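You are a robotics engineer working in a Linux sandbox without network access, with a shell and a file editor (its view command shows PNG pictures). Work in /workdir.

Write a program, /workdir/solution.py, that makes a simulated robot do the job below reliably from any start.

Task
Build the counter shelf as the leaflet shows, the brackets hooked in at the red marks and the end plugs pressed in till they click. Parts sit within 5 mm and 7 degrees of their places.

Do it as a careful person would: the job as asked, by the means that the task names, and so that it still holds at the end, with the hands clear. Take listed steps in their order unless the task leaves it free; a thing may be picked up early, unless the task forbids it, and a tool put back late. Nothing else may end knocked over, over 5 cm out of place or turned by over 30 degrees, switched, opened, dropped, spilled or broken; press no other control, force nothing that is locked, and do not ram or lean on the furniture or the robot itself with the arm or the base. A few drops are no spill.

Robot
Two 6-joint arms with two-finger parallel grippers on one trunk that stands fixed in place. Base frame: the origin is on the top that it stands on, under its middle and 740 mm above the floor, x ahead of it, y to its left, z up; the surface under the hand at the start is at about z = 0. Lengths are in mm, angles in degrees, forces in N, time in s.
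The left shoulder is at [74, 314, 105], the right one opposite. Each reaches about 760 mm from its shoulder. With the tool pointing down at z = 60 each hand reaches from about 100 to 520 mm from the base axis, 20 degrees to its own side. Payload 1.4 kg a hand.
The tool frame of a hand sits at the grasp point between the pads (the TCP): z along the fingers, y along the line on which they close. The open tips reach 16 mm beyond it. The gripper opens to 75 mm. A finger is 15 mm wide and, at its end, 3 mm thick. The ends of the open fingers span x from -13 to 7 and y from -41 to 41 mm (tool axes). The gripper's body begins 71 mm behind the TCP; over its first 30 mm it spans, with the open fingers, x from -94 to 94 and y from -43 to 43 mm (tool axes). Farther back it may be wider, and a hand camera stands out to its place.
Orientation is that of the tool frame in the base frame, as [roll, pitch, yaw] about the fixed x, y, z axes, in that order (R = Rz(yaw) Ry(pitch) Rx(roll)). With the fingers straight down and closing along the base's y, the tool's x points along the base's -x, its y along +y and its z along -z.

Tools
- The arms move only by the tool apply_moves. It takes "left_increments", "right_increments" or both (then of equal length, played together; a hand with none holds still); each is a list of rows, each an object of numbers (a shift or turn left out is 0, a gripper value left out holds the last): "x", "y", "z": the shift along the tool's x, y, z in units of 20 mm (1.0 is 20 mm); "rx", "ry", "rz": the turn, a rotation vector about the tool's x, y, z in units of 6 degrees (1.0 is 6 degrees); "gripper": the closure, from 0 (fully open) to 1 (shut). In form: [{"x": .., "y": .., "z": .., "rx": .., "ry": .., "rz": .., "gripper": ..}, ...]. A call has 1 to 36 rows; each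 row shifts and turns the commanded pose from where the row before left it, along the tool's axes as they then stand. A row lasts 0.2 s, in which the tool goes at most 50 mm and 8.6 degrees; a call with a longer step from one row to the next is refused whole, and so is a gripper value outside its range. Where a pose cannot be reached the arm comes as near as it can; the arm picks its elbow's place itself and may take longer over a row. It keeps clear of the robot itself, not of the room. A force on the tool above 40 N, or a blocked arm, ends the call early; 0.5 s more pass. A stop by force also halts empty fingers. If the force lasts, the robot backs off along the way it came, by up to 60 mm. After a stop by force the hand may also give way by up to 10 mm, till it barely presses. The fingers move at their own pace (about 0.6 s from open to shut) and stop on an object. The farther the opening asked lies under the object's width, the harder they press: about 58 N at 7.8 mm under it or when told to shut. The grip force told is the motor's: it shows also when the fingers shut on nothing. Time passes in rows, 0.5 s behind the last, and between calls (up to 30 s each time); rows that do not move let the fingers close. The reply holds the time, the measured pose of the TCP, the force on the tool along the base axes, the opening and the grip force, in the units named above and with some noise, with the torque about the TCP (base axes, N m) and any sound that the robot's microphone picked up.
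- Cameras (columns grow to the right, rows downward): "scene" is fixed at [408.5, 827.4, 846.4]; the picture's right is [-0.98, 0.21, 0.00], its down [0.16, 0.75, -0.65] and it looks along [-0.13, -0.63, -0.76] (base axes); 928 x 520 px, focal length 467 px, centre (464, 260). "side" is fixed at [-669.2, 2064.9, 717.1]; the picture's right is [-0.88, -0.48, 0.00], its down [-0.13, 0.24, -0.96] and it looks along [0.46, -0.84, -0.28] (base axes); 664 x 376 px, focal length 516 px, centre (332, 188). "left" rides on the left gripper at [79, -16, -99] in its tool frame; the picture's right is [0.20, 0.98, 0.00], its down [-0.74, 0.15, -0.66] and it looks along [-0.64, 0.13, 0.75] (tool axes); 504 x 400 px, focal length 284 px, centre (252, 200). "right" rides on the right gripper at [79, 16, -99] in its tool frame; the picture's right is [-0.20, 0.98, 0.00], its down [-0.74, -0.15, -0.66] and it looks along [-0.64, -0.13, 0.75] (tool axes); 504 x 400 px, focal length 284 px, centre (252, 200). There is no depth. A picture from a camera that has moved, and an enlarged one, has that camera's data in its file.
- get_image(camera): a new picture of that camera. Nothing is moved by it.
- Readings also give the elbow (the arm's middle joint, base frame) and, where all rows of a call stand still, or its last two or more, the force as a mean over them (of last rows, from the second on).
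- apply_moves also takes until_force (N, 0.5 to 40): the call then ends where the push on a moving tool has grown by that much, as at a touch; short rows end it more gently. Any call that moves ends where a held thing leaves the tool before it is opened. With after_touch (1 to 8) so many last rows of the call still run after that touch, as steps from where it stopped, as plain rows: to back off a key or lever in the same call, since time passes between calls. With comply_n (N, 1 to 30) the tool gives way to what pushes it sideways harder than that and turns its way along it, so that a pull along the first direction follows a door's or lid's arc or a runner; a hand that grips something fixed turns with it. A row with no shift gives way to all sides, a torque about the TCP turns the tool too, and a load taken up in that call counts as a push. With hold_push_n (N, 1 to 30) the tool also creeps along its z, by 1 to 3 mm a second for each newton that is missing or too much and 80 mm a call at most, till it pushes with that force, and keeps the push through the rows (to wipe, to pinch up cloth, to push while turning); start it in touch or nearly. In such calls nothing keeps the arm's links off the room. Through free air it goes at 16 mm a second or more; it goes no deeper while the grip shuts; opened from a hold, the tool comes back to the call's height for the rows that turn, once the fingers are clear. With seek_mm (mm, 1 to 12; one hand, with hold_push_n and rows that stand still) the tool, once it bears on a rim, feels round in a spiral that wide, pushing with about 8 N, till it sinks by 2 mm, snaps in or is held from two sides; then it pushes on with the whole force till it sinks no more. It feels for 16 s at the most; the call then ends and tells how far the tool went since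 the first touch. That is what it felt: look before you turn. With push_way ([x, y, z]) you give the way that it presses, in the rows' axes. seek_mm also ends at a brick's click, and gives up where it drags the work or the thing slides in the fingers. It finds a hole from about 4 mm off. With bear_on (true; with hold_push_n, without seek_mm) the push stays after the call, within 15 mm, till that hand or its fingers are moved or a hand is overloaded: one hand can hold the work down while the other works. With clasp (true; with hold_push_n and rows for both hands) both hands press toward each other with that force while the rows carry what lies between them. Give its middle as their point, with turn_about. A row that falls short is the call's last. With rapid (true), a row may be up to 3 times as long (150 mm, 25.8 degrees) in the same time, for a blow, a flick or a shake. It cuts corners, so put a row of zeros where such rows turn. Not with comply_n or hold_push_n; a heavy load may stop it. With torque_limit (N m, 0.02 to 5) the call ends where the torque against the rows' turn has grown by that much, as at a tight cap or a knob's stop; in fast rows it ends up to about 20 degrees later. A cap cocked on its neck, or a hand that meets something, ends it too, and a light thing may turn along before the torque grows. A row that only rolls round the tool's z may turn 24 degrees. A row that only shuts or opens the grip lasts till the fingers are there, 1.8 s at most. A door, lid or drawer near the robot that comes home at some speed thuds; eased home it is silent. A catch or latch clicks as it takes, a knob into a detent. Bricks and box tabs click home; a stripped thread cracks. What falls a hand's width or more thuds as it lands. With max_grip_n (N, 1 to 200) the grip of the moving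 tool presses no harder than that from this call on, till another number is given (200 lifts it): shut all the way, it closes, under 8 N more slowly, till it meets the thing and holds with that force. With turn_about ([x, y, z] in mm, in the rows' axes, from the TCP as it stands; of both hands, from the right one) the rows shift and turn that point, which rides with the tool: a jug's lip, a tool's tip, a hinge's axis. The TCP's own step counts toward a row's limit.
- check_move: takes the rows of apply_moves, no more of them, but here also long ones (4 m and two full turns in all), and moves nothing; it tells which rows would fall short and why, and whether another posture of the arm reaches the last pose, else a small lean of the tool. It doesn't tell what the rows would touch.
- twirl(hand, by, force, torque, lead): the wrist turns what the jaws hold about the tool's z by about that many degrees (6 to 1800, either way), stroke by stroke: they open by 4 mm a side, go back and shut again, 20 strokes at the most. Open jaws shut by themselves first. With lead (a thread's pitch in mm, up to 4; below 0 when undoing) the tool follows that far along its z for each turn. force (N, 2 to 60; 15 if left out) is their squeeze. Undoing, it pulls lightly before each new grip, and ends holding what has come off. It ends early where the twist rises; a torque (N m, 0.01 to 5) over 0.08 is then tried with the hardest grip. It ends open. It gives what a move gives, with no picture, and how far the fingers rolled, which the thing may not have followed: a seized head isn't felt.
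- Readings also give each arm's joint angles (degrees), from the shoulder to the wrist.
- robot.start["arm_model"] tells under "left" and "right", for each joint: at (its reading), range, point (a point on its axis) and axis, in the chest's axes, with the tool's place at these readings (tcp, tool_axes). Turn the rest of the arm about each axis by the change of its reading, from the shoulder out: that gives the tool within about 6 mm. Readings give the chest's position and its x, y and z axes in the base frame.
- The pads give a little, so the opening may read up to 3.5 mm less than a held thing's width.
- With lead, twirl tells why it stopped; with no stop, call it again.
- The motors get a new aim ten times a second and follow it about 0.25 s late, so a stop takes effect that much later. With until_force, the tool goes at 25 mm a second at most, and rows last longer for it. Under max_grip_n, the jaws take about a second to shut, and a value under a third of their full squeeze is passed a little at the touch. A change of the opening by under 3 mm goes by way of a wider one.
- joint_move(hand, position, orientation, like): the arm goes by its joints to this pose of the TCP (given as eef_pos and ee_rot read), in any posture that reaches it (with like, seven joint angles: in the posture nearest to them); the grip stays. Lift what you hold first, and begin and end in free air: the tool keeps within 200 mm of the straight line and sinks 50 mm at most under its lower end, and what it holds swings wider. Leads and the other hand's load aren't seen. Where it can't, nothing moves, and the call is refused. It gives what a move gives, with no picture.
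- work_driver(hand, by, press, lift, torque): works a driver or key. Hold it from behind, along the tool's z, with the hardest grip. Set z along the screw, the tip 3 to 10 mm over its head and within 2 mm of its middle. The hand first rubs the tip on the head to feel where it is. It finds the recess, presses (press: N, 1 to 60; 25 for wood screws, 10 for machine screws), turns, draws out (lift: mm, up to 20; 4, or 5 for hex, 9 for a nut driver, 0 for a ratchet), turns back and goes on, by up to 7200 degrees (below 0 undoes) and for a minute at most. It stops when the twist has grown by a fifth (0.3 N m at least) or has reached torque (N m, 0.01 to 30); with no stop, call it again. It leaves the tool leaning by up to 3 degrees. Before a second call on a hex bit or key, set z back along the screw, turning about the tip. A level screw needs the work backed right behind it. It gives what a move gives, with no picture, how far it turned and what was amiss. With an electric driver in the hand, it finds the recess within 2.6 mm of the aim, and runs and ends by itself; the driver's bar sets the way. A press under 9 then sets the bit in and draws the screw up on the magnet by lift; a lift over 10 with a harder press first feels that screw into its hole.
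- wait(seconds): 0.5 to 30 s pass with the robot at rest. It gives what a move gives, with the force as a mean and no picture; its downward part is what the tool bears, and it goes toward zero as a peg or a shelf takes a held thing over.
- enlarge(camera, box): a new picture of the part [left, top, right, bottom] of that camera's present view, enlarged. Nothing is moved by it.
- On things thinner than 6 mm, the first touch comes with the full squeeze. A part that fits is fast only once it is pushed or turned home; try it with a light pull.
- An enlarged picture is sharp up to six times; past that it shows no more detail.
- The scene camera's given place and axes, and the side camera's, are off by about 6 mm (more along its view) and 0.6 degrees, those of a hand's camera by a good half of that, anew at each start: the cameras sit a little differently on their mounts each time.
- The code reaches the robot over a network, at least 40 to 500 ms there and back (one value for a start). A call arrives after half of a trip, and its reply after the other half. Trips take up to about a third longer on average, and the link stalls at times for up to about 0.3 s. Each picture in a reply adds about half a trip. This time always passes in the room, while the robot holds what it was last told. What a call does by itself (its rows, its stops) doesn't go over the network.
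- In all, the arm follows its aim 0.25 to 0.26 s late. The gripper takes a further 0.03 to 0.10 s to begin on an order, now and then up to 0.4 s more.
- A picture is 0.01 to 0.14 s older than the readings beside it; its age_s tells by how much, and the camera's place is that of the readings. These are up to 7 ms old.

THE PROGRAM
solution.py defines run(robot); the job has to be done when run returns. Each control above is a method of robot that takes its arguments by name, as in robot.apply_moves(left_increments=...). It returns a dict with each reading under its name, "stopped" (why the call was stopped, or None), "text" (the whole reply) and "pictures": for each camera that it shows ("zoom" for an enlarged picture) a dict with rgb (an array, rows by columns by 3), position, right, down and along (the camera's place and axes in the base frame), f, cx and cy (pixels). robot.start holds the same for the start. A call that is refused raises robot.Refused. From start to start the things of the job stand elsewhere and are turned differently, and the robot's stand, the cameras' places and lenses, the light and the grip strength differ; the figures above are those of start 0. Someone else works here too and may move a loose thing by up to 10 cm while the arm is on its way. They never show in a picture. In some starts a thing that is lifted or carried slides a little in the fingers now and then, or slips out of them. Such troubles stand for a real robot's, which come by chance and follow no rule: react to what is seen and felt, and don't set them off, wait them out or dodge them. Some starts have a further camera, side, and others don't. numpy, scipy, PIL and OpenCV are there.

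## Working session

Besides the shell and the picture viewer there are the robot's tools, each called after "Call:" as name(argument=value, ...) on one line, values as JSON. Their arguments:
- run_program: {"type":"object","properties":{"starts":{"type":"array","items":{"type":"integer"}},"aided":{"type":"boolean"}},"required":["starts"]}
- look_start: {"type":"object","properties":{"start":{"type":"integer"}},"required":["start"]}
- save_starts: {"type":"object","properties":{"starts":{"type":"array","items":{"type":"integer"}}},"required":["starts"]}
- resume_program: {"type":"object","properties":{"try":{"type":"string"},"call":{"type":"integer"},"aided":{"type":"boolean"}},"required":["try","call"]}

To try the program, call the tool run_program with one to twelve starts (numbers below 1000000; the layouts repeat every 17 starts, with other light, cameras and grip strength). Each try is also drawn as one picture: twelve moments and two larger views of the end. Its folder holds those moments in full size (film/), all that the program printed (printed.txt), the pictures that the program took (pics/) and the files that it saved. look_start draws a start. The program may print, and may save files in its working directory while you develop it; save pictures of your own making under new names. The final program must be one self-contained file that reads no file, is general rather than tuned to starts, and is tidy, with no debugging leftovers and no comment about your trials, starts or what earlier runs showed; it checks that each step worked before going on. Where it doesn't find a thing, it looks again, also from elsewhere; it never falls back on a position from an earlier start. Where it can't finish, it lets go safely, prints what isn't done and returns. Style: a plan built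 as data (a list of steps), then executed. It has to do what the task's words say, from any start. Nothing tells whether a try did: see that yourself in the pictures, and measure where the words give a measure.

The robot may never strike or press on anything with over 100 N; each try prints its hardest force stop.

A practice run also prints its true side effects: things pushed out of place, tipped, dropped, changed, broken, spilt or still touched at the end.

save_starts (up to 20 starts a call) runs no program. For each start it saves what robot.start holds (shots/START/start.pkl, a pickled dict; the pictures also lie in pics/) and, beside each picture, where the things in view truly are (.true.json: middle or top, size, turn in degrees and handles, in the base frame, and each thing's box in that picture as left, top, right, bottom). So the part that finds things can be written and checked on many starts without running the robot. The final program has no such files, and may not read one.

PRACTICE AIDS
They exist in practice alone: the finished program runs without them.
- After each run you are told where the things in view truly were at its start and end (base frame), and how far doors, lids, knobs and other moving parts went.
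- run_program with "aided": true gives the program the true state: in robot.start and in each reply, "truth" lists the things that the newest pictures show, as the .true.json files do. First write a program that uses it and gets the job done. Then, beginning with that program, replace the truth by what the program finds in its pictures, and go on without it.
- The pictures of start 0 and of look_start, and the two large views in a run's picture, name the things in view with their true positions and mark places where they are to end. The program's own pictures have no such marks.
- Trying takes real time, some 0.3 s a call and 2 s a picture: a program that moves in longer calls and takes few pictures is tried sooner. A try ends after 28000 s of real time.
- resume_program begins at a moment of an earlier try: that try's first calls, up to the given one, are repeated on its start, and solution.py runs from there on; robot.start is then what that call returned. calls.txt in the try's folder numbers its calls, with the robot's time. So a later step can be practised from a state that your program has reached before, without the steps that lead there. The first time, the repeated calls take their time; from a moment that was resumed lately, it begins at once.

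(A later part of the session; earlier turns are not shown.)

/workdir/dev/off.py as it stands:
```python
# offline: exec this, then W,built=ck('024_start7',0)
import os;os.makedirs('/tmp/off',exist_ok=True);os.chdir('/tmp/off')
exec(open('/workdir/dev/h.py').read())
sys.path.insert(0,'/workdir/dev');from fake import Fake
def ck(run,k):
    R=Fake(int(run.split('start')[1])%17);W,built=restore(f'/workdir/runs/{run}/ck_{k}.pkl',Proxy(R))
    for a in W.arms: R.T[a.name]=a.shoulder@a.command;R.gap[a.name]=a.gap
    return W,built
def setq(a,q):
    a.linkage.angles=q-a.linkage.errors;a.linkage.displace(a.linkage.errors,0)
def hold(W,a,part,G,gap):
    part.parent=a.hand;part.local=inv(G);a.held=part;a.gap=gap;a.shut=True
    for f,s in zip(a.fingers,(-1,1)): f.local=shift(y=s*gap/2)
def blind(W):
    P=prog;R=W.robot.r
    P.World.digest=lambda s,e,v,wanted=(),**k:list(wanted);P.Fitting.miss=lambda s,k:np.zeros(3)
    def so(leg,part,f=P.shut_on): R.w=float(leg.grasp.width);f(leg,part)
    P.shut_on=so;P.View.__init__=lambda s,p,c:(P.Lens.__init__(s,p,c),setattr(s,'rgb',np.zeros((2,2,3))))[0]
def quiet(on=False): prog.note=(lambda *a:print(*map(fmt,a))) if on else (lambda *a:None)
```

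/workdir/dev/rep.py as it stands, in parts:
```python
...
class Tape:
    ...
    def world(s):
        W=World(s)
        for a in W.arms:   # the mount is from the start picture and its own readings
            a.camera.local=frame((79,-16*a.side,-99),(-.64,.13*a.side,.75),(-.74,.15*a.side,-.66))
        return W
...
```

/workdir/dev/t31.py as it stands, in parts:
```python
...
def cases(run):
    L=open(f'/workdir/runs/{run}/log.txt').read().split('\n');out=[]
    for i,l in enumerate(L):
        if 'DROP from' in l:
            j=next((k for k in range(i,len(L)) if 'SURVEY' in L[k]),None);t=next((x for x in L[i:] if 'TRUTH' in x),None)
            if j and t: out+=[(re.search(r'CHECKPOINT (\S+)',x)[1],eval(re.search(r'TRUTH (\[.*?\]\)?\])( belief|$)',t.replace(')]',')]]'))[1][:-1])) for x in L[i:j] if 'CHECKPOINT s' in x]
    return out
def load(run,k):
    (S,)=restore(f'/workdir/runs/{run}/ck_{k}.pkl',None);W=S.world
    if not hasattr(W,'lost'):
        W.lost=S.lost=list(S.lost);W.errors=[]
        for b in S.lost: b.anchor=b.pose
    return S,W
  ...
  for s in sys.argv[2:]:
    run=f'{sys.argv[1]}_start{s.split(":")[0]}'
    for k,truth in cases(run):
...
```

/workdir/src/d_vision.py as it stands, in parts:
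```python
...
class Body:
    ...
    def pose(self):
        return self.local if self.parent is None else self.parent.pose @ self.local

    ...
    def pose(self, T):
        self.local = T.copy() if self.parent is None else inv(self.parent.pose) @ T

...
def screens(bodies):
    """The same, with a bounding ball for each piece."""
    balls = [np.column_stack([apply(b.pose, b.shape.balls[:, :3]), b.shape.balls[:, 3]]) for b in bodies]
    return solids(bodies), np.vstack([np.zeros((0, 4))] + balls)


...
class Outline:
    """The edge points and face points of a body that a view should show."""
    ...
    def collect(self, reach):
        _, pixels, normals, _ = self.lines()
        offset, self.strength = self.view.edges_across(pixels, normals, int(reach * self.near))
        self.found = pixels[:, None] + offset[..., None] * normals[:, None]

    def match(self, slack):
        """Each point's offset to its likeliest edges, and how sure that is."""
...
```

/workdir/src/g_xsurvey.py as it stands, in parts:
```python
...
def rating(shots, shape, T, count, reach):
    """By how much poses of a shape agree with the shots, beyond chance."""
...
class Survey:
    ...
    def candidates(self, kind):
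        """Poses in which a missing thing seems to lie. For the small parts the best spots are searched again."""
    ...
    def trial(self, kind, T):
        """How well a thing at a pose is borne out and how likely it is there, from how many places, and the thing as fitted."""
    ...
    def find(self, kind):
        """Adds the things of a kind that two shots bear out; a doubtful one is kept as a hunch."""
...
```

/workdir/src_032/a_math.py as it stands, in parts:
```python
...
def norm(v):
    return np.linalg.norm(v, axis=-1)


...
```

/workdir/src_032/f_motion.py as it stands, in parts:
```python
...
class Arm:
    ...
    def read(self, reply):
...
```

```bash
cd /workdir; cat src/g_world.py; grep -n "def turned_over" -A28 src/d_vision.py
```

```text
# ---------------------------------------------------------------------------
# The world: the robot, the things around it, and looking at them
# ---------------------------------------------------------------------------

def upright_axes(body):
    """The base frame's axes at a body's middle."""
    return shift(*body.middle)


def trunk(margin):
    return [rod_piece((0, 0, 80), (-130, 0, 500), 30 + margin), (np.vstack([ring(0, 0, z, 53 + margin) for z in (0, 72 + margin)]), GREY, 0)]


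class World:
    def __init__(self, robot):
        self.robot, self.belief, self.things, self.clicked = robot, Belief(), [], False
        self.lost, self.errors = [], []        # the parts to seek, and all that were not where they seemed to be
        self.mishaps, self.setbacks = [], 0    # in the present step: the legs that went wrong, and all fresh starts
        self.arms = [Arm(self, "left", 1), Arm(self, "right", -1)]
        self.camera = Body("scene", None, camera_pose(robot.start["pictures"]["scene"]))
        self.lens = Lens(robot.start["pictures"]["scene"], self.camera)
        self.belief.loosen(self.camera, (6, 6, 10, 0.6, 0.6, 0.6))
        self.first_doubt = self.belief.cov.copy()
        plates = [(box((22, 98), (y - 102, y + 102), (0, 4)), GREY, 0) for y in (-300, 300)]
        self.table = Body("table", Shape([(box((-150, 900), 1200, (-40, 0)), WOOD, 0), *plates]))
        self.plates = Body("plates", Shape(plates))
        self.set_guard(11)
        self.furnish(560, box((190, 900), 1200, (0, 105)), layers(((350, 900), (-280, 420), 0), ((485, 900), (-280, 420), 275)))

    def furnish(self, wall, *unexplored):
        """Higher up, where the wrists come, the wall is given a wider berth."""
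        boxes = [box((wall, wall + 80), 1200, (0, 900)), box((wall - 18, wall), 1200, (170, 900)), *unexplored]
        self.room = Body("room", Shape([(corners, GREY, 0) for corners in boxes] + trunk(0)))

    def set_guard(self, margin):
        """The robot wants some room round its trunk."""
        self.guard = Body("guard", Shape(trunk(margin)))

    def set_wall(self):
        """The wall stands just behind the trays and the leaflet."""
        behind = {"left tray": 255, "right tray": 255, "leaflet": 125}
        self.furnish(np.median([b.middle[0] + behind[b.name] for b in self.things if b.name in behind]))

    def beyond(self, points):
        """How far points lie outside the work area, which ends a hand's width beside the trays."""
        middle = np.mean([b.middle[1] for b in self.things if b.name in TRAYS])
        return np.maximum(abs(points[..., 1] - middle) - 570, 40 - points[..., 0])

    def add(self, kind, T, spread, parent=None):
        body = Body(kind, SHAPES[kind], T, parent)
        self.things.append(body)
        self.belief.loosen(body, spread, upright_axes(body))
        return body

    def find(self, kind):
        return [b for b in self.things if b.name == kind]

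    def remove(self, body):
        self.belief.forget(body)
        self.things.remove(body)

    def holder(self, body):
        return next((arm for arm in self.arms if arm.held is body), None)

    def is_built(self, body):
        """Whether it bears another part, or is borne by one."""
        return body.parent in self.things or any(b.parent is body for b in self.things)

    def blockers(self, arm, without=()):
        """All that an arm must keep clear of."""
        things = [b for b in self.things if b is not arm.held]
        links = solids([b for b in arm.other.links if b not in without]) - (0, 0, 0, 10)
        return np.vstack([links, solids([b for b in [self.table, self.room, self.guard, *things, *arm.other.bodies[:4]] if b not in without])])

    def call(self, name, **arguments):
        """Calls the robot and takes in its reply."""
        try:
            reply = getattr(self.robot, name)(**arguments)
        except self.robot.Refused as refusal:
            raise Barred(f"{name} was refused: {refusal}") from refusal
        self.text = reply["text"]
        for sound in re.findall("snap|click|pop", self.text.partition("heard:")[2]):
            self.clicked = sound != "pop"
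        for arm in self.arms if "left_eef_pos" in reply else ():
            before = arm.motors
            arm.read(reply)
            if arm.name + "_increments" in arguments or arm.sweep(arm.motors, before) > 3:
                arm.stirred(before)
            if reply["stopped"]:
                arm.command = arm.reading
            arm.adrift |= bool(reply["stopped"]) or arm.name + " hand out of reach" in self.text
        for arm in self.arms:
            if arm.held and arm.empty():
                part, arm.held = arm.held, None
                part.anchor = part.pose
                self.belief.attach(part, None)
                raise Lost(part)
        return reply

    def send(self, name, aims, **options):
        """A call with rows that command motor angles."""
        commands = {arm: arm.command for arm in aims}
        rows = {arm.name + "_increments": arm.rows(a) for arm, a in aims.items()}
        try:
            return self.call(name, **rows, **options)
        except Barred:
            name = None
            raise
        finally:
            for arm in aims if name != "apply_moves" else ():
                arm.command = commands[arm]

    def play(self, aims, **options):
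        """Commands the motors of one arm or both, row by row."""
        if not all(np.isfinite(a).all() for a in aims.values()):
            raise Barred("out of reach")
        first = 2 + int(max(abs(a[0] - arm.commanded).max() for arm, a in aims.items()) / (7 if options.get("rapid") else 2.5))
        aims = {arm: np.vstack([np.linspace(arm.commanded, a[0], first)[1:-1], a]) for arm, a in aims.items()}
        count = max(len(a) for a in aims.values())
        shares = np.linspace(0, 1, min(count, 30) + 1)[1:]
        self.send("check_move", {arm: a[np.round(shares * (len(a) - 1)).astype(int)] for arm, a in aims.items()})
        if "fall short" in self.text:
            raise Barred(self.text)
        for rows in np.array_split(np.arange(count), (count + 35) // 36):
            stopped = self.send("apply_moves", {arm: a[np.minimum(rows, len(a) - 1)] for arm, a in aims.items()}, **options)["stopped"]
            if stopped:
                raise Failed(stopped)

    def scenery(self, eye):
        """What can hide things from a camera; eye is an arm or the world itself."""
        robot = [b for arm in self.arms for b in arm.bodies if arm is not eye or b is not arm.wrist]
        return [*self.things, *robot, self.plates]

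    def view(self, eye, spot=None, width=None):
        """A new picture, or one enlarged to show a width (mm) around a spot."""
        name = eye.camera.name
        if spot is None:
            return View(self.call("get_image", camera=name)["pictures"][name], eye.camera)
        (pixel,), (depth,) = eye.lens.project([spot])
        size = eye.lens.size * np.clip(width * eye.lens.f / depth / eye.lens.size[1], 0.2, 0.8)
        corner = np.clip(pixel - size / 2, 0, eye.lens.size - size)
        zoom = self.call("enlarge", camera=name, box=[int(v) for v in (*corner, *(corner + size))])
        return View(zoom["pictures"]["zoom"], eye.camera)

    def digest(self, eye, view, wanted=(), wide=False):
        """Fits what is known to a view, with a wider search for wanted things. Gives the things that it bears out."""
        belief, scene = self.belief, self.scenery(eye)
        shown = [b for b in self.things if b.name != "leaflet" and view.shows(view.project(apply(b.pose, b.shape.point[::5]))[0], -30).any()]
        for body in shown:
            belief.loosen(body, (0.06, 0.03))
        doubts = {b: belief.doubt(b, None if b.parent is None else b.parent) for b in shown}
        known = [b for b in shown if doubts[b] < 2.5 + min(doubts.values())]
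        outlines = belief.fit(view, known, scene, wide=wide)
        outlines += [o for body in shown if body not in known for o in belief.fit(view, [body], scene, 0.5, 3, wide=wide and not outlines)]
        seen = {o.body: support([o]) for o in outlines}
        for root in dict.fromkeys(b.chain()[-1] if self.is_built(b) else b for b in wanted):
            group = [b for b in shown if root in b.chain()]
            for size in (3, 8, 20) if root.name in FIXTURES or (root.shape.radius > 100 and self.holder(root)) else (3, 8):
                before = np.mean([seen.get(b, 0) for b in group]) if root in group else 1
                if before < (0.35 if root.name in FIXTURES else 0.75):
                    start = belief.snapshot()
                    self.unsettle(root, size)
                    found = {o.body: support([o]) for o in belief.fit(view, group, scene, 0.55, 12 if root.name in FIXTURES else 3)}
                    if sum(found.values()) / len(group) > before + (0.25 if root.name in FIXTURES else 0.08):
                        note("re-found", root.name, size, before, *found.values())
                        seen.update(found)
                    else:
                        belief.restore(start)
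        return list(seen)

    def unsettle(self, body, size):
        """Allows for a thing having moved by about this many mm."""
        arm = self.holder(body)
        if arm:
            self.belief.loosen(body, size * np.array([1, 0.5, 1, 1.2, 1.2, 1.2] if arm.rough else [1, 0.05, 1, 0.1, 1.2, 0.1]), arm.hand.pose)
        elif body.parent is None:
            tilt = 0.01 if body.name in FIXTURES else 0.2
            self.belief.loosen(body, size * np.array([1, 1, tilt, tilt, tilt, 40 / (20 + body.shape.radius)]), upright_axes(body))
        else:
            self.belief.loosen(body, (0.6 * size, 30 * size / (20 + body.shape.radius)))

    def look(self, eye, wanted=(), spots=(), width=90):
        """Looks with a camera, and closer at some spots. Gives the things that it saw."""
        seen = self.digest(eye, self.view(eye), wanted) if eye is not self or not len(spots) else []
        blockers = screens([b for b in self.scenery(eye) if b not in wanted])
        for spot in spots:
            if eye.lens.shows(eye.lens.project([spot])[0])[0] and not hidden(eye.camera.pose[:3, 3], spot[None], blockers, 25)[0]:
                unsure = [b for b in wanted if self.holder(b) or not (b in seen or eye is self or self.is_built(b))]
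                seen += self.digest(eye, self.view(eye, spot, width), unsure)
        return seen

    def find_fingers(self, arm):
        """Finds how the hand's camera sits, from where it sees the fingertips."""
        tips = [Body("tip", TIPS[s], shift(y=s * arm.gap / 2), arm.hand) for s in (-1, 1)]
        view = self.view(arm, apply(arm.hand.pose, (-5, 0, 0)), 100)
        return len(self.belief.fit(view, tips, tips, 0.5)) == 2

    def viewpoints(self, arm, targets, span, rise, ghosts=(), count=40):
        """Free postures in which the arm's camera looks at one of the targets; rise favours those from above."""
        found, others = np.zeros((0, 6)), solids([*arm.other.bodies, *ghosts])
        for spare in (15, 10, 5, 0, -6):
            way = unit(RANDOM.standard_normal((6000, 3)) + (0, 0, rise * (0.5 + spare / 30)))
            eyes = targets[RANDOM.integers(len(targets), size=6000)] + way * RANDOM.uniform(span[0], span[1] + 150 - 10 * spare, (6000, 1))
            q = arm.posture(frame(eyes, -way, RANDOM.standard_normal((6000, 3))) @ turn(x=-17) @ inv(arm.camera.local))
            q = q[(arm.leeway(q) > 3) & (eyes[:, 2] > 60)][:400]
            q = q[arm.room(q, self.blockers(arm), enough=45) > 24 + spare] if len(q) else q
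            q = q[arm.room(q, others, enough=65) > 42 + spare] if len(q) else q
            found = np.vstack([found, q])[:count]
            if len(found) > count / 2:
                break
        return found

    def previews(self, arm, q):
        """For each posture, the lens and what would screen its view."""
        lens, others = copy.copy(arm.lens), screens([b for b in self.scenery(arm) if b not in arm.bodies])
        for T in arm.base.pose @ tool_pose(q):
            lens.camera, hand = Body("camera", None, T @ arm.camera.local), arm.hand_at(T, arm.gap)
            yield lens, [np.vstack(pair) for pair in zip(others, screens(hand[:1] + hand[2:]))]

    def lookouts(self, arm, points, worth):
        """Postures from which the arm's camera sees most of some points, with what that is worth, the best first."""
        q = self.viewpoints(arm, points[RANDOM.choice(len(points), 500, p=worth / worth.sum())], (230, 450), 1.8, count=70)
        q = q[arm.height(q, None) > 105] if len(q) else q
        values = np.array([lens.sight(points, hiding) @ worth for lens, hiding in self.previews(arm, q)]) / (1 + arm.sweep(q, arm.q) / 6000)
        return [(values[k], arm, q[k]) for k in np.argsort(-values)[:3]]

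    def vantages(self, arm, spots, bodies, ghosts=()):
        """Postures from which the arm's camera tells where the bodies are at some spots, the best first."""
        q, costs = self.viewpoints(arm, np.vstack([spots, np.mean(spots, 0)]), (130, 330), 0.5, ghosts), []
        for lens, hiding in self.previews(arm, q):
            cost = 0.0
            for body in bodies:
                at_spot = screws(shift(*min(spots, key=lambda s: norm(s - body.middle))))
                info = at_spot.T @ Outline(lens, body, hiding, 120).evidence()[0] @ at_spot
                spread = np.diag(np.linalg.inv(info + np.eye(6) / 4))
                cost += spread[:3].sum() + 0.5 * spread[3:].sum()
            costs.append(cost)
        return q[np.argsort(np.array(costs) * (1 + arm.sweep(q, arm.q) / 3000))][:3]

    def send_to(self, arm, postures):
        """Moves an arm to the first of some postures that it can get to. Gives whether there was one."""
        for q in postures:
            with contextlib.suppress(Failed):
                arm.go(q)
                return True
        return False
281:def turned_over(body, turns, views):
282-    """Which of some turns about its own axes best fits a body to views, each with its screens; and by what lead."""
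283-    totals = []
284-    for T in turns:
285-        outlines = [Outline(view, Body(body.name, body.shape, body.pose @ T), hiding, 2000) for view, hiding in views]
286-        for outline in [o for o in outlines if len(o.point)]:
287-            outline.collect(5)
288-        totals.append(sum(o.weight @ (o.match(0.7)[3] - 0.4) for o in outlines if len(o.point)))
289-    note("turns", np.array(totals))
290-    return turns[np.argmax(totals)], max(totals) - totals[0]
291-
292-
293-def support(outlines):
294-    """The share of the outlines that lies on edges, lessened where the colours are wrong."""
295-    outlines = [o for o in outlines if len(o.point)]
296-    if not outlines:
297-        return 0.0
298-    weights = [o.weight * np.where(o.crease, 0.6, 1) for o in outlines]
299-    return float(sum((w @ o.match(0)[3]) / 0.89 * min(1, 0.3 + o.colour_share()) for w, o in zip(weights, outlines))
300-                 / sum(w.sum() for w in weights))
301-
302-
303-class Belief:
304-    """The joint uncertainty of all bodies. Each has six freedoms, in mm and degrees."""
305-
306-    def __init__(self):
307-        self.bodies, self.cov = [], np.zeros((0, 0))
308-
309-    def own(self, body):
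```

```bash
cd /workdir; export OMP_NUM_THREADS=1; ls runs | tail -12; (timeout 500 python3 dev/t31.py 032 17 19 > /tmp/a.txt 2>&1 &  timeout 500 python3 dev/t31.py 032 26 23 21 > /tmp/b.txt 2>&1; wait); cat /tmp/a.txt /tmp/b.txt | cut -c1-170
```

```text
031_start6
031_start7
031_start9
032_start17
032_start19
032_start20
032_start21
032_start22
032_start23
032_start25
032_start26
032_start31
17 s1_76 board r 1 true 169 | 5mm/t164/0.73/2 48mm/t16/0.71/2 60mm/t16/0.60/3 | near 5mm/t164/0.73/2 FOUND 7s
17 s2_398 board r 1 true 148 | 19mm/t149/0.53/1 34mm/t35/0.46/2 72mm/t47/0.41/0 | near 19mm/t149/0.53/1  5s
17 s2_414 board r 3 true 148 | 8mm/t149/0.59/4 160mm/t63/0.29/0 53mm/t40/0.29/1 | near 8mm/t149/0.59/4 FOUND 10s
19 s1_102 board r 1 true 173 | 5mm/t174/0.70/3 55mm/t174/0.46/1 55mm/t175/0.41/1 | near 5mm/t174/0.70/3 FOUND 6s
19 s2_336 board r 1 true 145 | 2mm/t142/0.71/3 94mm/t21/0.42/1 93mm/t4/0.40/2 | near 2mm/t142/0.71/3  6s
19 s3_373 board r 1 true 136 | 52mm/t49/0.67/2 0mm/t136/0.64/3 118mm/t45/0.49/2 | near 0mm/t136/0.64/3 FOUND 6s
19 s4_507 board r 1 true 120 | 181mm/t141/0.62/2 34mm/t62/0.52/2 94mm/t36/0.47/2 | near  6s
19 s4_521 board r 3 true 120 | 61mm/t73/0.54/3 38mm/t61/0.45/2 125mm/t72/0.43/3 | near  10s
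26 s1_105 board r 1 true 57 | 9mm/t67/0.57/1 40mm/t54/0.53/2 66mm/t113/0.40/1 | near 9mm/t67/0.57/1  5s
26 s2_152 board r 1 true 146 | 73mm/t1/0.66/2 1mm/t146/0.56/2 81mm/t136/0.30/0 | near 1mm/t146/0.56/2  6s
26 s2_171 board r 3 true 146 | 59mm/t33/0.68/6 2mm/t146/0.63/7 81mm/t37/0.49/7 | near 2mm/t146/0.63/7 FOUND 11s
26 s3_365 board r 1 true 74 | 290mm/t147/0.59/2 329mm/t33/0.56/2 341mm/t2/0.42/2 | near  6s
26 s3_380 board r 3 true 74 | 290mm/t147/0.59/7 332mm/t39/0.56/6 244mm/t39/0.52/5 | near 22mm/t62/0.20/0 FOUND 10s
26 s4_464 board r 1 true 124 | 4mm/t126/0.62/2 49mm/t54/0.59/2 206mm/t10/0.59/3 | near 4mm/t126/0.62/2  6s
26 s5_538 board r 1 true 6 | 3mm/t7/0.76/2 54mm/t2/0.64/2 109mm/t40/0.38/1 | near 3mm/t7/0.76/2 FOUND 6s
26 s6_618 board r 1 true 138 | 5mm/t138/0.52/2 68mm/t51/0.45/1 52mm/t50/0.44/1 | near 5mm/t138/0.52/2  4s
26 s6_629 board r 3 true 138 | 3mm/t138/0.65/5 114mm/t63/0.35/2 64mm/t134/0.31/2 | near 3mm/t138/0.65/5 FOUND 9s
23 s1_189 upright r 1 true 86 | 10mm/t90/0.67/3 10mm/t90/0.66/3 10mm/t91/0.65/3 | near 10mm/t90/0.67/3 FOUND 7s
23 s2_271 rail r 1 true 180 | 9mm/t0/0.90/2 57mm/t1/0.75/3 266mm/t0/-0.11/0 | near 9mm/t0/0.90/2  3s
23 s2_279 rail r 3 true 180 | 10mm/t0/0.92/4 46mm/t1/0.73/4 65mm/t84/0.37/3 | near 10mm/t0/0.92/4  4s
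21 s1_105 upright r 1 true 86 | 44mm/t113/0.73/2 17mm/t86/0.66/3 16mm/t86/0.64/3 | near 17mm/t86/0.66/3 FOUND 7s
Traceback (most recent call last):
  File "/workdir/dev/t31.py", line 25, in <module>
    S,W=load(run,k);kind=S.lost[-1].name;a=S.lost[-1].middle;T=[]
                         ~~~~~~^^^^
IndexError: list index out of range
```

```bash
cd /workdir; for s in 17 19 26; do echo == $s; grep "#####\|DROP\|TRUTH\|RESULT\|FAILED [a-z]\|why\|drag\|Error\|SURVEY" runs/032_start$s/log.txt | cut -c1-175 | head -42; done
```

```text
== 17
   81 c38 SURVEY rounds 4 missing [] cpu 43.54
   99 c42 ##### board drop
  126 c61 DROP from [380.7 -250.5 101.9] [0.0 -1.0 -0.0]
  127 c62    why Lost ['board'] ['action', 'drop']
  142 c76 SURVEY rounds 2 missing [] cpu 10.11
  156 c81 TRUTH [((380.0, -209.0, 45.0), 1.0, 169), ((381.0, 589.0, 56.0), -180.0, 90)] belief [432.8 -202.9 41.1] [-0.0 0.3 1.0]
  206 c111    why Lost ['board'] ['action', 'fetch', 'take', 'pick', 'grip', 'shut_on']
  226 c127 SURVEY rounds 2 missing [] cpu 9.76
  239 c132 TRUTH [((381.0, 589.0, 56.0), -180.0, 90), ((388.0, -240.0, 45.0), 3.0, 169)] belief [443.3 -227.6 44.1] [0.0 -0.3 1.0]
  239 c132 drag right [-0.0 -0.0 -1.0] [443.3 -227.6 44.1] [-95.1 -113.4 0.0]
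  278 c147    why Lost ['board'] ['action', 'fetch']
  293 c161 SURVEY rounds 2 missing [] cpu 9.91
  308 c166 TRUTH [((381.0, 589.0, 56.0), -180.0, 90), ((382.0, -241.0, 45.0), 3.0, 169)] belief [434.2 -231.3 41.3] [-0.0 0.3 1.0]
  348 c193 TRUTH [((381.0, 589.0, 56.0), -180.0, 90), ((392.0, -253.0, 109.0), 8.0, 151)] belief [395.3 -232.7 104.6] [-0.2 0.4 0.9]
  358 c195    why Lost ['board'] ['action', 'fetch', 'set_aside', 'put_down', 'approach', 'go', 'play', 'play', 'send', 'call']
  391 c220 SURVEY rounds 2 missing [] cpu 9.08
  405 c225 TRUTH [((360.0, -330.0, 32.0), 48.0, 171), ((381.0, 589.0, 56.0), -180.0, 90)] belief [356.6 -322.9 31.9] [0.1 -0.1 -1.0]
  434 c246 TRUTH [((358.0, -327.0, 53.0), 48.0, 175), ((381.0, 589.0, 56.0), -180.0, 90)] belief [359.1 -321.4 54.2] [-0.0 -0.1 -1.0]
  442 c250    why Lost ['board'] ['action', 'fetch', 'take', 'hand_over', 'approach', 'go', 'play', 'play', 'send', 'call']
  577 c303 SURVEY rounds 10 missing ['board'] cpu 88.83
  601 c307 FAILED no board is to be seen
  601 c307    why Failed [''] []
  727 c354 SURVEY rounds 10 missing ['board'] cpu 104.99
  750 c358 FAILED no board is to be seen
  750 c358    why Failed [''] []
  751 c362 RESULT board False setbacks 7 time 651.60
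  751 c365 TRUTH [((381.0, 589.0, 56.0), -180.0, 90), ((425.0, -87.0, 38.0), 16.0, 161)]
  751 c365 ##### board drop
  783 c382 DROP from [504.6 189.2 464.9] [-0.9 -0.3 0.2]
  784 c383    why Lost ['board'] ['action', 'drop']
  929 c438 SURVEY rounds 10 missing ['board'] cpu 98.41
  951 c445 TRUTH [((400.0, 250.0, 41.0), -91.0, 148), ((425.0, -86.0, 38.0), 16.0, 161)] belief [398.9 255.6 40.7] [-0.1 -0.5 -0.9]
  979 c465 TRUTH [((410.0, 248.0, 73.0), -90.0, 147), ((425.0, -86.0, 38.0), 16.0, 161)] belief [413.2 252.6 68.3] [-0.2 -0.5 -0.8]
  992 c469    why Lost ['board'] ['action', 'fetch', 'take', 'hand_over', 'approach', 'go', 'play', 'play', 'send', 'call']
 1140 c524 SURVEY rounds 10 missing ['board'] cpu 109.71
 1167 c531 TRUTH [((260.0, -25.0, 35.0), -170.0, 155), ((427.0, -87.0, 38.0), 15.0, 160)] belief [203.7 -24.9 23.3] [0.0 0.7 0.8]
TimeoutError: cap
== 19
  175 c66 SURVEY rounds 7 missing [] cpu 91.22
  198 c70 ##### board drop
  226 c87 DROP from [419.8 -330.8 245.1] [0.5 -0.8 -0.4]
  227 c88    why Lost ['board'] ['action', 'drop']
  244 c102 SURVEY rounds 2 missing [] cpu 8.10
  257 c107 TRUTH [((381.0, 490.0, 56.0), -180.0, 90), ((481.0, -359.0, 33.0), -2.0, 173)] belief [477.5 -357.4 35.6] [-0.1 -0.0 -1.0]
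  285 c122    why Lost ['board'] ['action', 'fetch', 'take', 'pick', 'grip', 'shut_on']
  303 c136 SURVEY rounds 2 missing [] cpu 7.78
  315 c141 TRUTH [((381.0, 490.0, 56.0), -180.0, 90), ((478.0, -394.0, 24.0), 1.0, 160)] belief [427.2 -391.6 18.9] [0.0 0.3 0.9]
  351 c163 TRUTH [((381.0, 490.0, 56.0), -180.0, 90), ((480.0, -408.0, 75.0), 4.0, 146)] belief [428.3 -408.2 77.2] [-0.0 0.5 0.9]
  398 c185    why Lost ['board'] ['action', 'fetch', 'take', 'hand_over', 'grip', 'shut_on']
  408 c196 TRUTH [((339.0, -83.0, 405.0), -17.0, 16), ((381.0, 490.0, 56.0), -180.0, 90)] belief [291.8 -71.7 397.0] [0.3 -0.0 -1.0]
  429 c207    why Lost ['board'] ['action', 'fetch', 'take', 'hand_over', 'reach_for']
  440 c218 TRUTH [((239.0, -14.0, 416.0), -3.0, 48), ((381.0, 490.0, 56.0), -180.0, 90)] belief [197.8 -3.3 380.7] [0.7 -0.0 -0.7]
  484 c241    why Lost ['board'] ['action', 'fetch', 'take', 'hand_over', 'grip', 'shut_on']
  497 c252 TRUTH [((259.0, -27.0, 345.0), -33.0, 34), ((381.0, 490.0, 56.0), -180.0, 90)] belief [212.4 2.0 369.9] [-0.4 0.4 -0.8]
  545 c274    why Lost ['board'] ['action', 'fetch', 'take', 'hand_over', 'grip', 'shut_on']
  554 c285 TRUTH [((323.0, 34.0, 335.0), -5.0, 14), ((381.0, 490.0, 56.0), -180.0, 90)] belief [319.2 33.6 341.2] [0.2 -0.1 -1.0]
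  609 c315 TRUTH [((230.0, 86.0, 444.0), -6.0, 44), ((381.0, 490.0, 56.0), -180.0, 90)] belief [230.7 82.1 449.3] [0.6 -0.3 -0.7]
  616 c318 RESULT board True setbacks 6 time 418.90
  616 c318 ##### board drop
  620 c320 DROP from [314.9 84.3 302.3] [-0.1 -0.0 1.0]
  621 c321    why Lost ['board'] ['action', 'drop']
  645 c336 SURVEY rounds 2 missing [] cpu 8.93
  658 c341 TRUTH [((277.0, -1.0, 52.0), -96.0, 145), ((381.0, 490.0, 56.0), -180.0, 90)] belief [274.8 -0.5 52.6] [0.0 -0.6 -0.8]
  690 c356 RESULT board True setbacks 1 time 73.70
  690 c356 ##### board drop
  695 c358 DROP from [402.5 53.4 266.2] [0.0 0.6 0.8]
  696 c359    why Lost ['board'] ['action', 'drop']
  720 c373 SURVEY rounds 2 missing [] cpu 8.59
  739 c380 TRUTH [((381.0, 490.0, 56.0), -180.0, 90), ((412.0, 22.0, 39.0), -88.0, 136)] belief [419.3 -28.8 57.0] [-0.2 -0.7 0.7]
  739 c380    why Lost ['board'] ['action', 'fetch']
  757 c392 SURVEY rounds 2 missing [] cpu 8.91
  776 c399 TRUTH [((381.0, 490.0, 56.0), -180.0, 90), ((412.0, 22.0, 39.0), -88.0, 136)] belief [410.1 21.5 39.0] [-0.0 -0.8 -0.7]
  776 c399    why Lost ['board'] ['action', 'fetch']
  799 c412 SURVEY rounds 2 missing [] cpu 8.02
  813 c417 TRUTH [((381.0, 490.0, 56.0), -180.0, 90), ((412.0, 22.0, 39.0), -88.0, 136)] belief [410.3 22.5 38.1] [0.0 -0.8 -0.7]
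  813 c417    why Lost ['board'] ['action', 'fetch']
  835 c430 SURVEY rounds 2 missing [] cpu 9.36
  851 c435 TRUTH [((381.0, 490.0, 56.0), -180.0, 90), ((412.0, 22.0, 39.0), -88.0, 136)] belief [410.3 22.2 39.4] [0.0 -0.7 -0.7]
  851 c435    why Lost ['board'] ['action', 'fetch']
  867 c447 SURVEY rounds 2 missing [] cpu 8.25
== 26
  184 c69 SURVEY rounds 8 missing [] cpu 131.08
  212 c73 ##### board drop
  243 c89 DROP from [346.4 128.1 315.6] [-0.2 0.0 1.0]
  244 c90    why Lost ['board'] ['action', 'drop']
  279 c109 SURVEY rounds 3 missing [] cpu 17.49
  297 c116 TRUTH [((380.0, 90.0, 41.0), -89.0, 57), ((381.0, -300.0, 56.0), 0.0, 90)] belief [381.4 93.1 39.2] [-0.0 -0.8 0.5]
  322 c134 RESULT board True setbacks 1 time 110.40
  322 c134 ##### board drop
  325 c136 DROP from [300.4 36.5 224.8] [0.1 -0.3 0.9]
  326 c137    why Lost ['board'] ['action', 'drop']
  389 c171 SURVEY rounds 4 missing [] cpu 33.97
  406 c176 TRUTH [((292.0, 34.0, 51.0), -90.0, 146), ((381.0, -300.0, 56.0), 0.0, 90)] belief [295.6 90.0 44.9] [0.0 0.5 0.8]
  406 c176    why Lost ['board'] ['action', 'fetch']
  440 c196 SURVEY rounds 3 missing [] cpu 20.56
  462 c203 TRUTH [((292.0, 34.0, 51.0), -90.0, 146), ((381.0, -300.0, 56.0), 0.0, 90)] belief [293.1 35.3 51.2] [0.0 -0.6 -0.8]
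  462 c203    why Lost ['board'] ['action', 'fetch']
  490 c225 SURVEY rounds 3 missing [] cpu 19.94
  509 c232 TRUTH [((292.0, 34.0, 51.0), -90.0, 146), ((381.0, -300.0, 56.0), 0.0, 90)] belief [292.7 35.5 52.8] [0.0 -0.6 -0.8]
  509 c232    why Lost ['board'] ['action', 'fetch']
  520 c244 SURVEY rounds 2 missing [] cpu 10.00
  533 c249 TRUTH [((292.0, 34.0, 51.0), -90.0, 146), ((381.0, -300.0, 56.0), 0.0, 90)] belief [292.1 35.5 52.7] [0.0 -0.6 -0.8]
  533 c249    why Lost ['board'] ['action', 'fetch']
  591 c279 SURVEY rounds 5 missing [] cpu 47.48
  614 c286 TRUTH [((292.0, 34.0, 51.0), -90.0, 146), ((381.0, -300.0, 56.0), 0.0, 90)] belief [293.1 35.5 51.0] [0.0 -0.6 -0.8]
  614 c286    why Lost ['board'] ['action', 'fetch']
  678 c319 SURVEY rounds 5 missing [] cpu 46.98
  706 c326 TRUTH [((292.0, 34.0, 51.0), -90.0, 146), ((381.0, -300.0, 56.0), 0.0, 90)] belief [296.3 80.4 41.9] [-0.0 0.5 0.8]
  706 c326    why Lost ['board'] ['action', 'fetch']
  707 c330 RESULT board False setbacks 7 time 384.80
  707 c333 TRUTH [((292.0, 34.0, 51.0), -90.0, 146), ((381.0, -300.0, 56.0), 0.0, 90)]
  707 c333 ##### board drop
  732 c350 DROP from [429.4 -171.2 311.9] [0.5 -0.8 -0.0]
  733 c351    why Lost ['board'] ['action', 'drop']
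  813 c391 SURVEY rounds 6 missing [] cpu 55.55
  837 c398 TRUTH [((292.0, 34.0, 51.0), -90.0, 146), ((488.0, -177.0, 88.0), 16.0, 74)] belief [490.7 -174.4 89.2] [0.1 1.0 0.3]
  914 c446 RESULT board True setbacks 1 time 206.30
  914 c446 ##### board drop
  916 c448 DROP from [345.1 64.5 263.8] [-0.3 0.0 1.0]
  917 c449    why Lost ['board'] ['action', 'drop']
  956 c472 SURVEY rounds 3 missing [] cpu 24.27
  981 c479 TRUTH [((282.0, 36.0, 26.0), -94.0, 180), ((387.0, 65.0, 44.0), 91.0, 124)] belief [381.8 123.6 42.8] [-0.0 0.8 0.6]
 1053 c521 RESULT board True setbacks 1 time 139.50
```

```bash
cd /workdir; sed -n 95,280p src/d_vision.py; cat dev/off.py dev/rp.py
```

```text
    def sight(self, points, blockers):
        """How well the points show, from 0 to 1: best from near and from above."""
        eye, (pixels, depth) = self.camera.pose[:3, 3], self.project(points)
        shown = self.shows(pixels, 12) & ~hidden(eye, points, blockers)
        return shown * np.minimum(1, self.f / depth / 0.8) * unit(eye - points)[:, 2]

    def flow(self, points):
        """How the pixels of points move with a screw (points x 2 x 6)."""
        C = self.camera.pose
        p = apply(inv(C), points)
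        depth = np.maximum(p[:, 2], 1)[:, None, None]
        J = C[:3, :3].T @ sway(points)
        return self.f / depth * (J[:, :2] - p[:, :2, None] / depth * J[:, 2:])


class View(Lens):
    """One picture with its edges and colours."""

    def __init__(self, picture, camera):
        super().__init__(picture, camera)
        self.rgb = np.asarray(picture["rgb"], np.uint8)
        rgb = np.float32(self.rgb)
        mix = np.array([[0.33, 0.34, 0.33], [0.5, -0.5, 0], [0.25, 0.25, -0.5]], np.float32)
        smooth = cv2.GaussianBlur(rgb @ mix.T, (0, 0), 0.9)
        self.gx, self.gy = (np.int16(cv2.Sobel(smooth, cv2.CV_32F, k, 1 - k, scale=16)) for k in (1, 0))
        self.noise = max(32.0, float(np.percentile(norm(np.hypot(self.gx[::3, ::3], self.gy[::3, ::3])), 40)))
        self.colour = self._colours(cv2.GaussianBlur(rgb, (0, 0), 1.2))
        self.claimed = np.zeros(rgb.shape[:2], np.uint8)

    def bare(self, pixels):
        """Which pixels may show an edge of something new."""
        return self.lookup(self.claimed, 0, pixels)[0] == 0

    def claim(self, outline):
        """Sets aside the edges that an outline accounts for."""
        pixels, depths = self.project(apply(outline.body.pose, outline.point))
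        for (u, v), depth in zip(np.round(pixels), depths):
            cv2.circle(self.claimed, (int(u), int(v)), int(1.8 + 0.7 * self.f / depth), 1, -1)
        self.__dict__.pop("distance", None)

    @staticmethod
    def _colours(rgb):
        """For each of the four colours, how well each pixel agrees with it (0 to 255)."""
        r, g, b = np.log(rgb + 8).transpose(2, 0, 1)
        red = np.clip((r - g - 0.4) / 0.2, 0, 1) * np.clip((0.45 - (g - b)) / 0.2, 0, 1)
        green = np.clip((g - r - 0.06) / 0.15, 0, 1) * np.clip((g - b - 0.15) / 0.2, 0, 1)
        rest = (1 - red) * (1 - green)
        glare, dark = (rgb[..., 0] - 205) / 30, np.clip((np.percentile(g[::4, ::4], 90) - 0.6 - g) / 0.4, 0, 1)
        wood = rest * np.clip(np.maximum((r - b - 0.15) / 0.2, glare), 0, 1)
        grey = rest * np.clip((0.55 + 0.1 * dark - abs(r - b)) / 0.2, 0, 1)
        return np.uint8(255 * np.array([grey, wood, red, green]))

    def distance(self):
        """For each edge direction, each pixel's distance from an edge of that direction, in thirds of a pixel."""
        gx, gy = (cv2.GaussianBlur(np.float32(g), (0, 0), 0.8) for g in (self.gx, self.gy))
        xx, yy, xy = (gx * gx).sum(2), (gy * gy).sum(2), (gx * gy).sum(2)
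        angle = 0.5 * np.arctan2(2 * xy, xx - yy)
        size = np.minimum(np.sqrt(xx + yy) * (100 / self.noise), 30000)
        edges = cv2.Canny((size * np.cos(angle)).astype(np.int16), (size * np.sin(angle)).astype(np.int16),
                          220, 400, L2gradient=True) > 0
        _, labels, stats, _ = cv2.connectedComponentsWithStats(edges.astype(np.uint8))
        edges &= (stats[labels, cv2.CC_STAT_AREA] > 6) & (self.claimed == 0)
        rows, columns = np.nonzero(edges)
        turned = angle[rows, columns] * BINS / np.pi
        maps = np.empty((BINS, *edges.shape), np.uint8)
        for k in range(BINS):
            blank = np.ones(edges.shape, np.uint8)
            own = abs((turned - k + BINS / 2) % BINS - BINS / 2) < 1
            blank[rows[own], columns[own]] = 0
            maps[k] = np.minimum(3 * cv2.distanceTransform(blank, cv2.DIST_L2, 3) + 0.5, 255)
        return maps

    def lookup(self, maps, layer, pixels):
        """The maps' values at the pixels, and which of these lie in the picture."""
        width, height = self.size
        u, v = (pixels[..., 0] + 0.5).astype(np.int32), (pixels[..., 1] + 0.5).astype(np.int32)
        within = (u >= 0) & (u < width) & (v >= 0) & (v < height)
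        return maps.ravel().take((layer * height + v) * width + u, mode="clip"), within

    def agreement(self, edges, layer, weight, faces, colour, tint, reach):
        """For many placings: how near edge points lie to edges of their direction, and face points to their colour."""
        distance, within = self.lookup(self.distance, layer, edges)
        score = np.where(within, 1 / (1 + (distance / np.float32(1.8 * reach + 3)) ** 2), np.float32(0.4)) @ weight
        if len(colour):
            value, within = self.lookup(self.colour, colour, faces)
            score += 0.5 * np.where(within, value / np.float32(255), np.float32(0.6)) @ tint / tint.sum()
        return score

    def edges_across(self, pixels, normals, reach):
        """The offsets and strengths of the edges that cross short lines along the normals."""
        steps = np.arange(-reach, reach + 1, dtype=np.float32)
        along = normals[:, ::-1] * (1, -1)
        gx = gy = 0
        for side in (-1.5, 0, 1.5):
            at = ((pixels + side * along)[:, None] + steps[:, None] * normals[:, None]).astype(np.float32)
            gx = gx + cv2.remap(self.gx, at, None, cv2.INTER_LINEAR) / 3
            gy = gy + cv2.remap(self.gy, at, None, cv2.INTER_LINEAR) / 3
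        across = norm(gx * normals[:, None, :1] + gy * normals[:, None, 1:]) / self.noise
        askew = norm(gx * along[:, None, :1] + gy * along[:, None, 1:]) / self.noise
        before, at, after = across[:, :-2], across[:, 1:-1], across[:, 2:]
        peak = (at > before) & (at >= after) & (at > 2) & (askew[:, 1:-1] < 0.8 + 0.35 * at)
        halo = cv2.dilate(across.astype(np.float32), np.ones((1, 9), np.uint8))[:, 1:-1]
        strength = np.where(peak, np.clip((at - 1.5) / 4, 0, 1) * (at / (halo + 1e-6)) ** 1.5, 0)
        offset = steps[1:-1] + 0.5 * (before - after) / np.minimum(before - 2 * at + after, -1e-6)
        best = np.argsort(-strength, 1)[:, :4]
        return np.take_along_axis(offset, best, 1).clip(-reach, reach), np.take_along_axis(strength, best, 1)


class Outline:
    """The edge points and face points of a body that a view should show."""

    def __init__(self, view, body, blockers, most=260, border=3, fresh=False):
        self.view, self.body = view, body
        shape, T, eye = body.shape, body.pose, view.camera.pose[:3, 3]
        own_eye = apply(inv(T), eye)
        sight = unit(own_eye - shape.point)
        front1, front2 = (sight * shape.n1).sum(1), (sight * shape.n2).sum(1)
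        middle = unit(shape.n1 + shape.n2)
        rim = unit(np.cross(shape.way, sight))
        rim *= np.sign((rim * middle).sum(1))[:, None]
        crease = (front1 > 0) & (front2 > 0)
        point = shape.point + shape.bevel[:, None] * (np.where(crease[:, None], middle, rim) - shape.n1 - shape.n2)
        pixels, depth = view.project(apply(T, point))
        seen = view.shows(pixels, border) & (depth > 15) & (view.bare(pixels) if fresh else True) & (np.maximum(front1, front2) > 0.05)
        seen &= (abs((sight * shape.way).sum(1)) < 0.97) & (shape.length * view.f / depth > 5)
        seen &= ~crease | (np.minimum(front1, front2) > 0.05)
        index = np.nonzero(seen & (~crease | shape.creased))[0]
        index = index[~hidden(eye, apply(T, shape.point[index]), blockers)]
        stride = max(1.0, len(index) / most)
        index = index[np.arange(0, len(index) - 0.5, stride).astype(int)]
        self.index, self.point, self.way, self.crease = index, point[index], shape.way[index], crease[index]
        self.blur = np.hypot(0.15, shape.bevel[index] * np.where(self.crease, 0.5, 0.1))
        scale = view.f / depth[index]
        self.weight = np.minimum(1, SPACING * stride / np.maximum(np.clip(shape.length[index], 6, 25), 8 / scale))
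        self.weight *= np.where(self.crease & (shape.bevel[index] > 0), 0.5, 1)
        skin = apply(T, shape.skin)
        index = np.nonzero(((unit(own_eye - shape.skin) * shape.skin_normal).sum(1) > 0.25)
                           & view.shows(view.project(skin)[0], border))[0][:400]
        index = index[~hidden(eye, skin[index], blockers)][:most // 3]
        self.skin, self.colour = shape.skin[index], shape.skin_colour[index]
        self.found = self.strength = None
        self.trust = 1 / (1 + self.weight @ (depth[self.index] / FAR) ** 2)    # far off, many edges share their errors
        self.near = float(np.clip(np.median(scale) / 2.5, 1, 2.5)) if len(scale) else 1.0

    def lines(self):
        """The edge points in the base frame, their pixels, normals there, and spreads in pixels."""
        T = self.body.pose
        points = apply(T, self.point)
        pixels, depth = self.view.project(points)
        along = unit(self.view.project(apply(T, self.point + 0.1 * self.way))[0] - pixels)
        return points, pixels, along[:, ::-1] * (1, -1), np.hypot(0.45, self.blur * self.view.f / depth)

    def collect(self, reach):
        _, pixels, normals, _ = self.lines()
        offset, self.strength = self.view.edges_across(pixels, normals, int(reach * self.near))
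        self.found = pixels[:, None] + offset[..., None] * normals[:, None]

    def match(self, slack):
        """Each point's offset to its likeliest edges, and how sure that is."""
        points, pixels, normals, spread = self.lines()
        offsets = ((self.found - pixels[:, None]) * normals[:, None]).sum(2)
        spread = np.hypot(spread, slack * self.near)
        odds = self.strength * np.exp(-0.5 * (offsets / (1.5 * spread[:, None])) ** 2)
        total = odds.sum(1)
        return points, normals, (odds * offsets).sum(1) / (total + 1e-9), total / (total + 0.12), spread

    def evidence(self, slack=None):
        """The information on the body's screw against the camera, and the pull of the edges (None: as expected)."""
        if slack is None:
            (points, _, normals, spread), offset, sure = self.lines(), 0 * self.weight, np.where(self.crease, 0.4, 0.8)
        else:
            points, normals, offset, sure, spread = self.match(slack)
        A = np.einsum("ij,ijk->ik", normals, self.view.flow(points))
        weighted = A.T * (self.trust * sure * self.weight / spread ** 2)
        return weighted @ A, weighted @ offset

    def colour_share(self):
        if not len(self.skin):
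            return 1.0
        pixels = self.view.project(apply(self.body.pose, self.skin))[0]
        value, within = self.view.lookup(self.view.colour, self.colour, pixels)
        return float(value[within].mean()) / 255 if within.any() else 1.0


# offline: exec this, then W,built=ck('024_start7',0)
import os;os.makedirs('/tmp/off',exist_ok=True);os.chdir('/tmp/off')
exec(open('/workdir/dev/h.py').read())
sys.path.insert(0,'/workdir/dev');from fake import Fake
def ck(run,k):
    R=Fake(int(run.split('start')[1])%17);W,built=restore(f'/workdir/runs/{run}/ck_{k}.pkl',Proxy(R))
    for a in W.arms: R.T[a.name]=a.shoulder@a.command;R.gap[a.name]=a.gap
    return W,built
def setq(a,q):
    a.linkage.angles=q-a.linkage.errors;a.linkage.displace(a.linkage.errors,0)
def hold(W,a,part,G,gap):
    part.parent=a.hand;part.local=inv(G);a.held=part;a.gap=gap;a.shut=True
    for f,s in zip(a.fingers,(-1,1)): f.local=shift(y=s*gap/2)
def blind(W):
    P=prog;R=W.robot.r
    P.World.digest=lambda s,e,v,wanted=(),**k:list(wanted);P.Fitting.miss=lambda s,k:np.zeros(3)
    def so(leg,part,f=P.shut_on): R.w=float(leg.grasp.width);f(leg,part)
    P.shut_on=so;P.View.__init__=lambda s,p,c:(P.Lens.__init__(s,p,c),setattr(s,'rgb',np.zeros((2,2,3))))[0]
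def quiet(on=False): prog.note=(lambda *a:print(*map(fmt,a))) if on else (lambda *a:None)
def rep(n,*pairs):
    import glob
    (p,)=glob.glob(f'/workdir/src/{n}*.py');t=open(p).read()
    for a,b in zip(pairs[::2],pairs[1::2]):
        assert t.count(a)==1,(n,a,t.count(a));t=t.replace(a,b)
    open(p,'w').write(t)
```

```bash
cd /workdir; export OMP_NUM_THREADS=1; cat > dev/t33.py <<'EOF'
__name__='x';exec(open('/workdir/dev/t31.py').read())
def total(S,b,base):
    hs=[(s.view,screens(S.world.things+s.robot)) for s in S.shots]
    o=[Outline(v,b,h,2000) for v,h in hs];o=[x for x in o if len(x.point)]
    for x in o: x.collect(5)
    return [sum(x.weight@(x.match(sl)[3]-k) for x in o) for sl,k in base]+[sum(x.weight.sum() for x in o)]
for s in sys.argv[2:]:
    run=f'{sys.argv[1]}_start{s.split(":")[0]}'
    for k,truth in cases(run):
        if ':' in s and not any(k.startswith(x) for x in s.split(':')[1:]): continue
        S,W=load(run,k);kind=S.lost[-1].name;a=S.lost[-1].middle;quiet()
        tr=min(truth,key=lambda t:norm(np.array(t[0])[:2]-a[:2])+1e3*any(norm(b.middle-t[0])<22 for b in W.find(kind)))
        T=sorted((S.trial(kind,T) for T in S.candidates(kind)),key=lambda t:-t[0])[:3]
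        print(s[:2],k,kind,'true',tr[2])
        for sh,good,b in T:
            t=time.process_time();tt=total(S,b,[(0.7,.4),(0,.4),(0,.55)])
            print(f'    {norm(b.middle-tr[0]):.0f}mm/t{np.degrees(np.arccos(b.pose[2,2])):.0f} share {sh:.2f}',np.round(tt),'rating',rating(S.shots,b.shape,b.pose[None],400,1).round(2),f'{time.process_time()-t:.2f}s',flush=True)
EOF
(python3 dev/t33.py 032 17:s1 19:s3:s4 > /tmp/a.txt 2>&1 & python3 dev/t33.py 032 26:s2:s4:s5 > /tmp/b.txt 2>&1; wait); cat /tmp/a.txt /tmp/b.txt
```

```text
17 s1_76 board true 169
    5mm/t164 share 0.73 [ 57.  42.  12. 198.] rating [0.38] 0.03s
    48mm/t16 share 0.71 [ 13.   7. -16. 153.] rating [0.21] 0.02s
    60mm/t16 share 0.60 [ 11.   3. -24. 185.] rating [0.18] 0.02s
19 s3_373 board true 136
    65mm/t0 share 0.79 [ 3.  2. -5. 46.] rating [0.12] 0.01s
    65mm/t39 share 0.69 [ -5. -13. -29. 108.] rating [0.09] 0.02s
    43mm/t46 share 0.58 [ -7. -14. -34. 135.] rating [0.12] 0.02s
19 s4_507 board true 120
    25mm/t64 share 0.72 [ 17.   5. -10. 103.] rating [0.23] 0.02s
    220mm/t35 share 0.68 [ -3. -10. -23.  86.] rating [0.08] 0.02s
    176mm/t143 share 0.64 [18.  8. -7. 94.] rating [0.25] 0.02s
19 s4_521 board true 120
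    25mm/t63 share 0.44 [ 12. -14. -41. 184.] rating [0.17] 0.04s
    70mm/t55 share 0.26 [ -40.  -65. -107.  283.] rating [-0.04] 0.04s
    108mm/t42 share 0.25 [ -46.  -63. -101.  253.] rating [-0.01] 0.04s
26 s2_152 board true 146
    100mm/t0 share 0.62 [ 5.  2. -2. 26.] rating [0.14] 0.02s
    1mm/t146 share 0.58 [ 45.  31.   4. 179.] rating [0.32] 0.02s
    160mm/t60 share 0.50 [  2.  -7. -19.  82.] rating [0.07] 0.02s
26 s2_171 board true 146
    56mm/t33 share 0.69 [ 14. -16. -69. 354.] rating [0.27] 0.05s
    2mm/t146 share 0.63 [ 92.  44. -15. 394.] rating [0.5] 0.05s
    54mm/t35 share 0.61 [  2. -35. -88. 352.] rating [0.22] 0.05s
26 s4_464 board true 124
    4mm/t126 share 0.61 [23. 16.  2. 93.] rating [0.15] 0.02s
    234mm/t9 share 0.48 [  1.  -4. -19. 100.] rating [0.1] 0.02s
    109mm/t11 share 0.38 [ -0.  -8. -22.  93.] rating [0.06] 0.02s
26 s5_538 board true 6
    3mm/t7 share 0.77 [14. 10. -5. 99.] rating [0.19] 0.02s
    53mm/t4 share 0.57 [  1.  -3. -13.  63.] rating [0.15] 0.01s
    112mm/t57 share 0.24 [ -2.  -5. -10.  37.] rating [0.01] 0.01s
```

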